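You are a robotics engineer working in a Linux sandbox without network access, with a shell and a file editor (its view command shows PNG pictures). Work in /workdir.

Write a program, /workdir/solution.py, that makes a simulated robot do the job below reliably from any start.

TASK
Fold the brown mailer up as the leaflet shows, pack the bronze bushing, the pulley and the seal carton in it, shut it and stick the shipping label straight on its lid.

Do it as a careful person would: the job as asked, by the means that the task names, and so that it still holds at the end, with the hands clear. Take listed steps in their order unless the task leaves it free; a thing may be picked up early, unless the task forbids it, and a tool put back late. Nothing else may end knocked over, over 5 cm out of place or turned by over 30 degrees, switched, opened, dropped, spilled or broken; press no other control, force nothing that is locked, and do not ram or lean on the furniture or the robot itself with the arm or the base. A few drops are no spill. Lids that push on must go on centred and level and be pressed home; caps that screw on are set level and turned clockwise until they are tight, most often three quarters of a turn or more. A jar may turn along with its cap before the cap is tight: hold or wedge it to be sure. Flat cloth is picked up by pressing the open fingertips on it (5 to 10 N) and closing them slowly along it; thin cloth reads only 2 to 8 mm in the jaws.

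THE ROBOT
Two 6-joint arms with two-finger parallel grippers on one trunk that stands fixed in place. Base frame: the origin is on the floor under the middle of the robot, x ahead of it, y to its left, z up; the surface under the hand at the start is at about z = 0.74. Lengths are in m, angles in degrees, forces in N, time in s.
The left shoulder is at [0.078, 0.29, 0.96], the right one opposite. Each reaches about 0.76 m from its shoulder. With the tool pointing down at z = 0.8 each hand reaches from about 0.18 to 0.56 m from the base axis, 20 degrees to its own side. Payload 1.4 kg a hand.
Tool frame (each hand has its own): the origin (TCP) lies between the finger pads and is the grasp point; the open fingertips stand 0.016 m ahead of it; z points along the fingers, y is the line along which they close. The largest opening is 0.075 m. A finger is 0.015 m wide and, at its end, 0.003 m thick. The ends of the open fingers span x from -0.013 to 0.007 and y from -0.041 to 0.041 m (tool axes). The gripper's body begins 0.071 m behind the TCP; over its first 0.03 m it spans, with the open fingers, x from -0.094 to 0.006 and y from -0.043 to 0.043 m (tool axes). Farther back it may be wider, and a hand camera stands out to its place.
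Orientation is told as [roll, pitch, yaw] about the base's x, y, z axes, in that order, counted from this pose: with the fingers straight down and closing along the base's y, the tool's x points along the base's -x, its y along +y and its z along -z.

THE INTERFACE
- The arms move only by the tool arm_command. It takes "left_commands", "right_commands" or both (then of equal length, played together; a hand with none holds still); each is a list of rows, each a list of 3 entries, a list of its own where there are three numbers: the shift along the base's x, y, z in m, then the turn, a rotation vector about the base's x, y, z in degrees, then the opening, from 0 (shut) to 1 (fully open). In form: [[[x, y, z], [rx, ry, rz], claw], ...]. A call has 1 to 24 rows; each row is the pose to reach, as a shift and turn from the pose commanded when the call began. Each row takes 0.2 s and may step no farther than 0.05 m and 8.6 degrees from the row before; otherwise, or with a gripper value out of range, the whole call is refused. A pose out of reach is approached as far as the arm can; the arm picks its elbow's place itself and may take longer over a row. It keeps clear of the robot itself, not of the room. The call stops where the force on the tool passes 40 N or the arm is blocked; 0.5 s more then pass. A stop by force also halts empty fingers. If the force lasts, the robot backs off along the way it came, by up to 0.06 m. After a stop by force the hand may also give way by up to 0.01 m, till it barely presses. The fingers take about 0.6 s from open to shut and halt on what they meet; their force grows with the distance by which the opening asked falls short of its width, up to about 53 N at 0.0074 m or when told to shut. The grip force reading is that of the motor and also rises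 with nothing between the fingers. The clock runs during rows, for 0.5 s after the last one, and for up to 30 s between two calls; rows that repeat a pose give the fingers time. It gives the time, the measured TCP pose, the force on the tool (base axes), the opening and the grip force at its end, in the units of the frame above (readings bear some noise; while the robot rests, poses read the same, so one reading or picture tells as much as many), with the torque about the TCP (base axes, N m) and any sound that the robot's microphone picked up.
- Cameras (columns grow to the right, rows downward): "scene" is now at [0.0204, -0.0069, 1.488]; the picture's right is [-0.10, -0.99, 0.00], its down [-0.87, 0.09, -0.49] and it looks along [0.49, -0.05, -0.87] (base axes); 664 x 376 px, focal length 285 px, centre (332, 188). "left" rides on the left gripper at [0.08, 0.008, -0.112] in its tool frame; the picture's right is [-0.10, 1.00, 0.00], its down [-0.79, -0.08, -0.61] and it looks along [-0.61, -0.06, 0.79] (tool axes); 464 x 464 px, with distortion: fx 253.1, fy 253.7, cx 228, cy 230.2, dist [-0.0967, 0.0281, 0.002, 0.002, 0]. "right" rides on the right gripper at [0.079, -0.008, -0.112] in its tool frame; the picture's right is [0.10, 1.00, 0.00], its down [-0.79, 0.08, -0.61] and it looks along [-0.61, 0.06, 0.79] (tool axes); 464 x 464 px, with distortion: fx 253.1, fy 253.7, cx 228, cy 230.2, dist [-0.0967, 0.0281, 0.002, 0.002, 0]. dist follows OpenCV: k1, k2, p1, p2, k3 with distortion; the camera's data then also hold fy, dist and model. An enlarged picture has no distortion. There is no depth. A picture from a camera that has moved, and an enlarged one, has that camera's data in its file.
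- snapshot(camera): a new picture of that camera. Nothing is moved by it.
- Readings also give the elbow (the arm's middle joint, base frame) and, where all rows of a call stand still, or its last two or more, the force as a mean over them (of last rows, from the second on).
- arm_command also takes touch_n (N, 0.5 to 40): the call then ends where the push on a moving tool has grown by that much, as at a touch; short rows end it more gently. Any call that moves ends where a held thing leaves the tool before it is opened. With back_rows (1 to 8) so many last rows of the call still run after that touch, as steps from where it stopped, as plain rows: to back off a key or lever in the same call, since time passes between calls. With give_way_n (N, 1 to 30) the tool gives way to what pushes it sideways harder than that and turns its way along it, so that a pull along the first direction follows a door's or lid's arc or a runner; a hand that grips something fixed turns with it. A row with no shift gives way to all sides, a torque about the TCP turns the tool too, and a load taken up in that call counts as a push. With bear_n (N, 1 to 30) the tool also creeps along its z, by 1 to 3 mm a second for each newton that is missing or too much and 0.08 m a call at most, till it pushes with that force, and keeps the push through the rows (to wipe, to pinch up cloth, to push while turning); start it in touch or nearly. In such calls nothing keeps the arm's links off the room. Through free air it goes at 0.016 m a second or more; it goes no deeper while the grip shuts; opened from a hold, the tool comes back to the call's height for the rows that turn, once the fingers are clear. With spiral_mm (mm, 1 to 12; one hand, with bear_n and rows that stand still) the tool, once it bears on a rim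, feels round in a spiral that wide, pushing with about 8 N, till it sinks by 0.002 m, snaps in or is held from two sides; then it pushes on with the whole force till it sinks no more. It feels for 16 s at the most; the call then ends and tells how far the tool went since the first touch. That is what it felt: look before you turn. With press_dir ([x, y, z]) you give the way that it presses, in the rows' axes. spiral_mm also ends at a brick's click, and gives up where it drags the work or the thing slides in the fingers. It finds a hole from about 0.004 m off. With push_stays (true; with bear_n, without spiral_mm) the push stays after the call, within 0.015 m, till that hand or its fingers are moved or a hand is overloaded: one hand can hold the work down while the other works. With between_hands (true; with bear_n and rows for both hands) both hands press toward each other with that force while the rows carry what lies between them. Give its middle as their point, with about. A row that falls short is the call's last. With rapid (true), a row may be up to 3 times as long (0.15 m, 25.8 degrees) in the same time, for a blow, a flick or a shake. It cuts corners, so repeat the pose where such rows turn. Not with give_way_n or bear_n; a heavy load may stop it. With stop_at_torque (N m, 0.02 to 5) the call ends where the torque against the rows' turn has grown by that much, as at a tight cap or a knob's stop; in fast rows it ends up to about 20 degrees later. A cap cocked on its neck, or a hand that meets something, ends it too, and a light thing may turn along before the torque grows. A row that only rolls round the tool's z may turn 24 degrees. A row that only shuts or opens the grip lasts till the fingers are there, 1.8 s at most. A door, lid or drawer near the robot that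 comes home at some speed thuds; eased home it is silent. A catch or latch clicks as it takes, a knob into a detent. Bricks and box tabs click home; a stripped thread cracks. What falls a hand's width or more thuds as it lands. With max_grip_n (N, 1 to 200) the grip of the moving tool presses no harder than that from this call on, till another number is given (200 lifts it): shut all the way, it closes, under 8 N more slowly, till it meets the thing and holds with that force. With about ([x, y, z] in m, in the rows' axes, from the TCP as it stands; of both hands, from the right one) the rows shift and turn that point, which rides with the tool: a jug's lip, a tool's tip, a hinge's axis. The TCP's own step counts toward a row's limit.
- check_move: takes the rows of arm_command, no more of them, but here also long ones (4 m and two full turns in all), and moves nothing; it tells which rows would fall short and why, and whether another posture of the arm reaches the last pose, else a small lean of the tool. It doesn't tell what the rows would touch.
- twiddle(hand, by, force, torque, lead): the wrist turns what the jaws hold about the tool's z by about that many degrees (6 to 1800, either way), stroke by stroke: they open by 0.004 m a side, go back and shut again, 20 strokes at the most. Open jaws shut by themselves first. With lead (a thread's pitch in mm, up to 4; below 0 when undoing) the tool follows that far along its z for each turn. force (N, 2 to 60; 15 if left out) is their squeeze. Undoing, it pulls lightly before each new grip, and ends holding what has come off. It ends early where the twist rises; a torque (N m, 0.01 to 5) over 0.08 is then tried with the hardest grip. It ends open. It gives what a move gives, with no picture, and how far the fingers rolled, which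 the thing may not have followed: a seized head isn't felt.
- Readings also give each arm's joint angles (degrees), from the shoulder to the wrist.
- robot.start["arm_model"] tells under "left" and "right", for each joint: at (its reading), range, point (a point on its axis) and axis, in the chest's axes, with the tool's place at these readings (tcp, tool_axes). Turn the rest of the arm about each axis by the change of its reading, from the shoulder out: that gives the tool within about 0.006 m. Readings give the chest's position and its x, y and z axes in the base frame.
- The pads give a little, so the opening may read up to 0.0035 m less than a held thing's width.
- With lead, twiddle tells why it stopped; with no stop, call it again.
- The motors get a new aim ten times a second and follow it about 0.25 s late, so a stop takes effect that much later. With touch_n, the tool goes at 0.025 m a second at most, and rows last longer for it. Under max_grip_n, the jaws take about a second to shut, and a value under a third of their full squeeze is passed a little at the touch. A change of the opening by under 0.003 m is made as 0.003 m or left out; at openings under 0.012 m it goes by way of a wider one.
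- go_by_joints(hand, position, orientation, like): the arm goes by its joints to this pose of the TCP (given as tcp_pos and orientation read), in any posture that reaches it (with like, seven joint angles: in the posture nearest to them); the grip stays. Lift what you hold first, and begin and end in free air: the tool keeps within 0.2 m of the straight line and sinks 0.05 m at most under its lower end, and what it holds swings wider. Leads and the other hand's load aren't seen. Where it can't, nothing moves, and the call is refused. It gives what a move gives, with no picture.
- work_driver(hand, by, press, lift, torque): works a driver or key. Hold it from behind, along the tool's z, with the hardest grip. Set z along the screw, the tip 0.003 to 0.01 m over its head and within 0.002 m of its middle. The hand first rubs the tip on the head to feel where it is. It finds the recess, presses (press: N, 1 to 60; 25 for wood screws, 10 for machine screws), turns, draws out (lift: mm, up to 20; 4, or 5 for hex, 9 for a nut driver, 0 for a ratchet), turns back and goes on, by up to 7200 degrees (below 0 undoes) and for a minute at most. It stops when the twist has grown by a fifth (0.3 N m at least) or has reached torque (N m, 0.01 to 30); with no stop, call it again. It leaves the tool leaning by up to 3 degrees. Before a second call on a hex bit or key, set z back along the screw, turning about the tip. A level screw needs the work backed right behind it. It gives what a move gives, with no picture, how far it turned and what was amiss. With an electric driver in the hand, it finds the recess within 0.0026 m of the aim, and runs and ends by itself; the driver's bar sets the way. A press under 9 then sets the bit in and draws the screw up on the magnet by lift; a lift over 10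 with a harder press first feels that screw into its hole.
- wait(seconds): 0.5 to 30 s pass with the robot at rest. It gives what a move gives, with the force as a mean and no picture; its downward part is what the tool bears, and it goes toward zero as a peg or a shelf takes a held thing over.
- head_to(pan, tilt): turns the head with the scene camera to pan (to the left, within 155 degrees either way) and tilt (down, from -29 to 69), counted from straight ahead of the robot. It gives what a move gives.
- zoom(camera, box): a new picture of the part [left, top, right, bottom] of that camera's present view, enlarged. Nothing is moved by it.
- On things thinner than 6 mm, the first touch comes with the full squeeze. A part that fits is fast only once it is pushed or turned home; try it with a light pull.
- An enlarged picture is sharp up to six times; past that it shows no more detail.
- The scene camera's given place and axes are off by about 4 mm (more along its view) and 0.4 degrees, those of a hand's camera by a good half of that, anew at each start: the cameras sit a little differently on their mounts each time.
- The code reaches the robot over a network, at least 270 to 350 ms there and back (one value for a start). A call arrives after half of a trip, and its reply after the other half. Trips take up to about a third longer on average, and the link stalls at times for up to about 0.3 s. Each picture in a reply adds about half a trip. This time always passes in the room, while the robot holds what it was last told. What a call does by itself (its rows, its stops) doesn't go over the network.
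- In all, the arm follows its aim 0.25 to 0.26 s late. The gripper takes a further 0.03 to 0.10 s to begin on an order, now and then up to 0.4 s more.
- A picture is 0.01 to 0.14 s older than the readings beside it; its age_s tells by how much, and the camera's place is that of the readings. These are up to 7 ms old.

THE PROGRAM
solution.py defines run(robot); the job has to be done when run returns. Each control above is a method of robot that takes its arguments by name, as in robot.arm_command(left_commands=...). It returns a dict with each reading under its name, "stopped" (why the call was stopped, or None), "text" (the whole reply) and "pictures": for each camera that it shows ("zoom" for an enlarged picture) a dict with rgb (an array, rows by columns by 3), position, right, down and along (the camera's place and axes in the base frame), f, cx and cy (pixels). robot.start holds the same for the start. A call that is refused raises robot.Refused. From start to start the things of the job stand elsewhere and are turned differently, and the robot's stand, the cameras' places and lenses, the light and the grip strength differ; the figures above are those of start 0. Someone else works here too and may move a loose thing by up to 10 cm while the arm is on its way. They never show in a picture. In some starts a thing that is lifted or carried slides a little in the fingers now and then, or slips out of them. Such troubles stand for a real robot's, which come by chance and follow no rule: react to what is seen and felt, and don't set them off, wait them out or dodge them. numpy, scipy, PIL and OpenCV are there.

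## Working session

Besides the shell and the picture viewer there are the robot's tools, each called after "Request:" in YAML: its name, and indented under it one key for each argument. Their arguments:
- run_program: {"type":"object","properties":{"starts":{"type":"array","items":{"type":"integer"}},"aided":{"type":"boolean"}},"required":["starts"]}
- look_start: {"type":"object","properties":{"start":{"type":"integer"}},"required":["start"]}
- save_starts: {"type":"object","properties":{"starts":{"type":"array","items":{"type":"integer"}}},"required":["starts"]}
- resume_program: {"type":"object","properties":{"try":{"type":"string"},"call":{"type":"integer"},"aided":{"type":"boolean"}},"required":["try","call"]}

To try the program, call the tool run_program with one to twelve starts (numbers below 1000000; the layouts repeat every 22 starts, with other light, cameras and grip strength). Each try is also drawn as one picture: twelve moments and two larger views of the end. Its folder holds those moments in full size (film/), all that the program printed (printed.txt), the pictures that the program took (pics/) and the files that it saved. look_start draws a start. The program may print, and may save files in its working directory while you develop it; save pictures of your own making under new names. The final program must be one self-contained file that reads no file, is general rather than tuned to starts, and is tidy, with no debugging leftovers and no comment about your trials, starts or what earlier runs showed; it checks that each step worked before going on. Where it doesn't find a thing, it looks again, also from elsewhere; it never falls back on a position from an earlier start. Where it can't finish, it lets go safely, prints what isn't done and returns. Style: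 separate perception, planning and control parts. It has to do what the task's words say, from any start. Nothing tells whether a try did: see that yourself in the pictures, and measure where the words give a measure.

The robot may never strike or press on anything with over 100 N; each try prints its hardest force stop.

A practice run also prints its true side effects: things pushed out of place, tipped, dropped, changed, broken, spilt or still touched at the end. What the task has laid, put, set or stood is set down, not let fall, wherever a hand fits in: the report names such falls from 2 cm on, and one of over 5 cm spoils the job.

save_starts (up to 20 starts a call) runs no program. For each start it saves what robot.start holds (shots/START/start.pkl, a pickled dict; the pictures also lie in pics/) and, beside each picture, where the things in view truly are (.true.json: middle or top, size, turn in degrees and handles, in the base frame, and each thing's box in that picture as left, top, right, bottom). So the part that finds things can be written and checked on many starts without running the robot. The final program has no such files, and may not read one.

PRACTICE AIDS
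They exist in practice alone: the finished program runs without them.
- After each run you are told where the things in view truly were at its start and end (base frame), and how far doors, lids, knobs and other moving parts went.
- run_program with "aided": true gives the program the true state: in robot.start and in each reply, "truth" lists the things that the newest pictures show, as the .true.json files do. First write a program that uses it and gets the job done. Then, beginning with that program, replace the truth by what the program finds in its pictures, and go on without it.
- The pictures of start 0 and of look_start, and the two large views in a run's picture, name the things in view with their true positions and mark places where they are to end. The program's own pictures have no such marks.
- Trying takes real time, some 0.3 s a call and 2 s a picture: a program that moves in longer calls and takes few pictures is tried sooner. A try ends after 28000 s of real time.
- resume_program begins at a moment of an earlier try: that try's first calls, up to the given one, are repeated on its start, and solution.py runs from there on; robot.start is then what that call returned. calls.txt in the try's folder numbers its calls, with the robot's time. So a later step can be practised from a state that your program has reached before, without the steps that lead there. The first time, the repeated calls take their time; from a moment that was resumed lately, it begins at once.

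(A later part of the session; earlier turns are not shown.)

```bash
cd /workdir && cat runs/054_start5/printed.txt | head -5; ls runs/054_start5; cat runs/054_start5/log.txt 2>/dev/null | cut -c1-170 | head -60; cat dev/wrap.py | head -90
```

```text
calls.txt
film
film.png
log.txt
marks.pkl
pics
printed.txt
solution.py
views.pkl
  #311 pic0 scene fit 0.83 [381.2 133.7] -90.4 {'fw': 91, 'bw': 87, 'l': -30, 'tf': 17, 'lfe': 97, 'lbe': 94, 'lW': 42, 'rfe': 89, 'rbe': 89, 'rO': 50, 'rT': 20, 'rI': 76
roll 0.02207317102690812 0.1948725393961434
       [114. -18.  90.] lean 13 to -80 cam [ 0.  -1.  -0.2]
       [100. -18.  81.] lean 13 to -80 cam [ 0.  -1.  -0.2]
       [ 80. -17.  80.] lean 13 to -80 cam [ 0.  -1.  -0.2]
       [ 59. -17.  73.] lean 13 to -80 cam [ 0.  -1.  -0.2]
       [ 53. -17.  70.] lean 14 to -90 cam [-0.  -1.  -0.2]
hold 9.053028534514365
       [-54.  15.   6.] lean 27 to -164 cam [-0.9  0.2 -0.4]
    route left 1 0.0
    route right 1 0.0
      r tip [114.5 -17.9  88.1] lag [-0.9  0.1  2. ] F [ 0.  -1.5  2.1] w 0.0
MARK entry 319
  #320  [0.371, 0.132, 0.741] -90.0 0 {'bw': 87, 'fw': 93, 'lbe': 94, 'lfe': 94, 'rbe': 89, 'rfe': 89, 'rI': 75, 'rO': 51, 'rT': 20}
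      r tip [107.8 -16.9  78.5] lag [-0.9 -0.9  1.7] F [ 2.3 -2.1  0.1] w 0.0
  #321  [0.371, 0.132, 0.741] -90.0 0 {'bw': 87, 'fw': 93, 'lbe': 94, 'lfe': 94, 'rbe': 89, 'rfe': 89, 'rI': 75, 'rO': 52, 'rT': 20}
      r tip [107.4 -16.6  78.5] lag [-0.5 -1.2  1.7] F [ 2.5 -1.3  0.2] w 0.0
  #322  [0.371, 0.132, 0.741] -90.0 0 {'bw': 87, 'fw': 93, 'lbe': 94, 'lfe': 94, 'rbe': 89, 'rfe': 89, 'rI': 76, 'rO': 60, 'rT': 20}
      r tip [ 95.  -17.5  79.9] lag [-1.6 -0.1  1.1] F [ 5.2 -3.1  0.8] w 0.0
  #323  [0.371, 0.132, 0.741] -90.0 0 {'bw': 87, 'fw': 93, 'lbe': 94, 'lfe': 94, 'rbe': 89, 'rfe': 89, 'rI': 83, 'rO': 64, 'rT': 22}
      r tip [ 76.3 -17.4  76.6] lag [-3.7 -0.   1.4] F [ 3.6 -2.5 -0.3] w 0.0
  #324  [0.371, 0.132, 0.741] -90.0 0 {'bw': 87, 'fw': 93, 'lbe': 94, 'lfe': 94, 'rbe': 89, 'rfe': 89, 'rI': 77, 'rO': 51, 'rT': 20}
      r tip [ 54.3 -18.4  69.3] lag [-1.6  1.2  1.1] F [ 5.  -3.6 -0.1] w 0.0
Traceback (most recent call last):
  File "solution.py", line 1404, in run
    try: exp(job)
         ~~~^^^^^
  File "solution.py", line 1646, in exp
    roll(job,'right'); home(job); peek(0,0,30,.15); mark('rolled')
    ~~~~^^^^^^^^^^^^^
  File "solution.py", line 1636, in roll
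    if 'DRY' not in globals() and now(side+' outer wall')<60: raise Failure('slipped')
                                                              ^^^^^^^^^^^^^^^^^^^^^^^^
<run_path>.Failure: slipped

  #324 failed [0.371, 0.132, 0.741] -90.0 0 {'bw': 87, 'fw': 93, 'lbe': 94, 'lfe': 94, 'rbe': 89, 'rfe': 89, 'rI': 77, 'rO': 51, 'rT': 20}
calls 325 real 32 s


# ---------------------------------------------------------------- development wrapper
import pickle, time, traceback, inspect
np.set_printoptions(suppress=True, precision=1, linewidth=220)
_log = open('log.txt', 'w')
def log(*a): print(*a, file=_log, flush=True)
SHORT = lambda k: ''.join(w[0] for w in k.replace('brown mailer ', '').replace('lid wing','Wing').replace('wall top','Top').replace('outer wall','Outer').replace('inner wall','Inner').split())
class Dev:
    n = 0; truth = {}; now = {}; marks = {}; views = []; job = None; last = None; npic = 0
class Proxy:
    def __init__(s, robot): s._r = robot; s.start = robot.start; s.note(robot.start)
    def note(s, r):
        Dev.last = r
        for t in r.get('truth') or []: Dev.truth[t['name']] = t
        Dev.now = {t['name'].replace('brown mailer ', ''): t['now'] for t in r.get('truth') or [] if 'now' in t}
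    def __getattr__(s, name):
        def call(**kw):
            r = getattr(s._r, name)(**kw); Dev.n += 1; s.note(r)
            ex = {k: v for k, v in r.items() if not k.startswith(('left_', 'right_', 'chest', 'head', 'truth', 'pict', 'text', 'time', 'left joints', 'right joints')) and v is not None and v != ''}
            if ex: log('   #%d EXTRA' % Dev.n, ex)
            return r
        return call
def viewdata(v, rgb=True): return (v.name, {k: x for k, x in v.picture.items() if rgb or k != 'rgb'}, v.joints, v.widths)
def snapshot_state(job):
    ov = job.eyes.overview
    return pickle.dumps(dict(n=Dev.n, truth=Dev.truth, belief=job.belief.__dict__, rows={h: tuple(a.row) for h, a in job.rig.arms.items()},
        reads={h: (a.joints, a.width) for h, a in job.rig.arms.items()}, overview=ov and viewdata(ov, False),
        job={k: v for k, v in job.__dict__.items() if k not in ('belief', 'rig', 'eyes', 'planner')}, things=job.planner.things))
def restore_state(job, blob):
    d = pickle.loads(blob); Dev.n = d['n']; Dev.truth = {**d['truth'], **Dev.truth}; job.belief.__dict__.update(d['belief']); job.__dict__.update(d['job']); job.planner.things = d.get('things', job.planner.things)
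    for h, a in job.rig.arms.items(): a.row = Row(*d['rows'][h]); a.joints, a.width = d['reads'][h]
    if d['overview']:
        n, p, j, w = d['overview']; job.eyes.overview = View(n, dict(p, rgb=np.zeros((376, 664, 3), np.uint8)), j, w)
def mark(name=None):
    Dev.marks[str(Dev.n)] = snapshot_state(Dev.job)
    if name: Dev.marks[name] = Dev.marks[str(Dev.n)]; log('MARK', name, Dev.n)
_play, _view, _update = Rig.play, Rig.view, Eyes.update
def play(s, rows, hold=0, **o):
    try: return _play(s, rows, hold, **o)
    finally:
        mark()
        if getattr(Dev, 'trace', False): ang(); [show(h) for h in rows]
def view(s, name, box=None):
    v = _view(s, name, box); Dev.views.append(dict(view=viewdata(v), n=Dev.n, prior=pickle.dumps(Dev.job.belief.__dict__), truth=Dev.last.get('truth'))); Dev.npic += 1; return v
def update(s, views, *a, **k):
    r = _update(s, views, *a, **k); M = s.belief.mailer()
    Dev.views[-1]['post'] = pickle.dumps(s.belief.__dict__)
    log('  #%d pic%d %s fit %.2f' % (Dev.n, Dev.npic - 1, views[0].name, r), M.origin[:2] * 1e3, '%.1f' % M.yaw, {SHORT(k): round(v) for k, v in M.angles.items() if abs(v) > 1}); return r
Rig.play, Rig.view, Eyes.update = play, view, update
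def show(h, tag=''):
    a = Dev.job.rig.arms[h]; M = Dev.job.mailer; p = a.pose()[0]
    log('    ', tag, h[0], 'tip', M.axes.T @ (p - M.origin) * 1e3, 'lag', M.axes.T @ (a.aim().tip - p) * 1e3, 'F', M.axes.T @ a.force, 'w %.1f' % (a.width * 1e3))
def ang(tag=''):
    m = Dev.truth.get('brown mailer')
    if m: log('  #%d' % Dev.n, tag, m['centre'], m['yaw'], m['tilt'], {SHORT(k): round(v) for k, v in sorted(Dev.now.items()) if abs(v) > 1})
def peek(x=0, y=20, z=40, r=0.2): return Dev.job.eyes.close_view(Dev.job.mailer.at(x, y, z), r)
def run(robot):
    if 'left_tcp_pos' not in robot.start: robot.start.update({k: v for k, v in pickle.load(open('/workdir/shots/0/start.pkl', 'rb')).items() if k != 'truth'})
    job = Dev.job = Job(Proxy(robot)); t = time.time()
    if 'RESUME' in globals(): restore_state(job, RESUME)
    try: exp(job)
    except Exception:
        log(traceback.format_exc()[-900:]); ang('failed'); peek()
    finally:
        pickle.dump(Dev.views, open('views.pkl', 'wb')); pickle.dump(Dev.marks, open('marks.pkl', 'wb')); log('calls', Dev.n, 'real %.0f s' % (time.time() - t))
```

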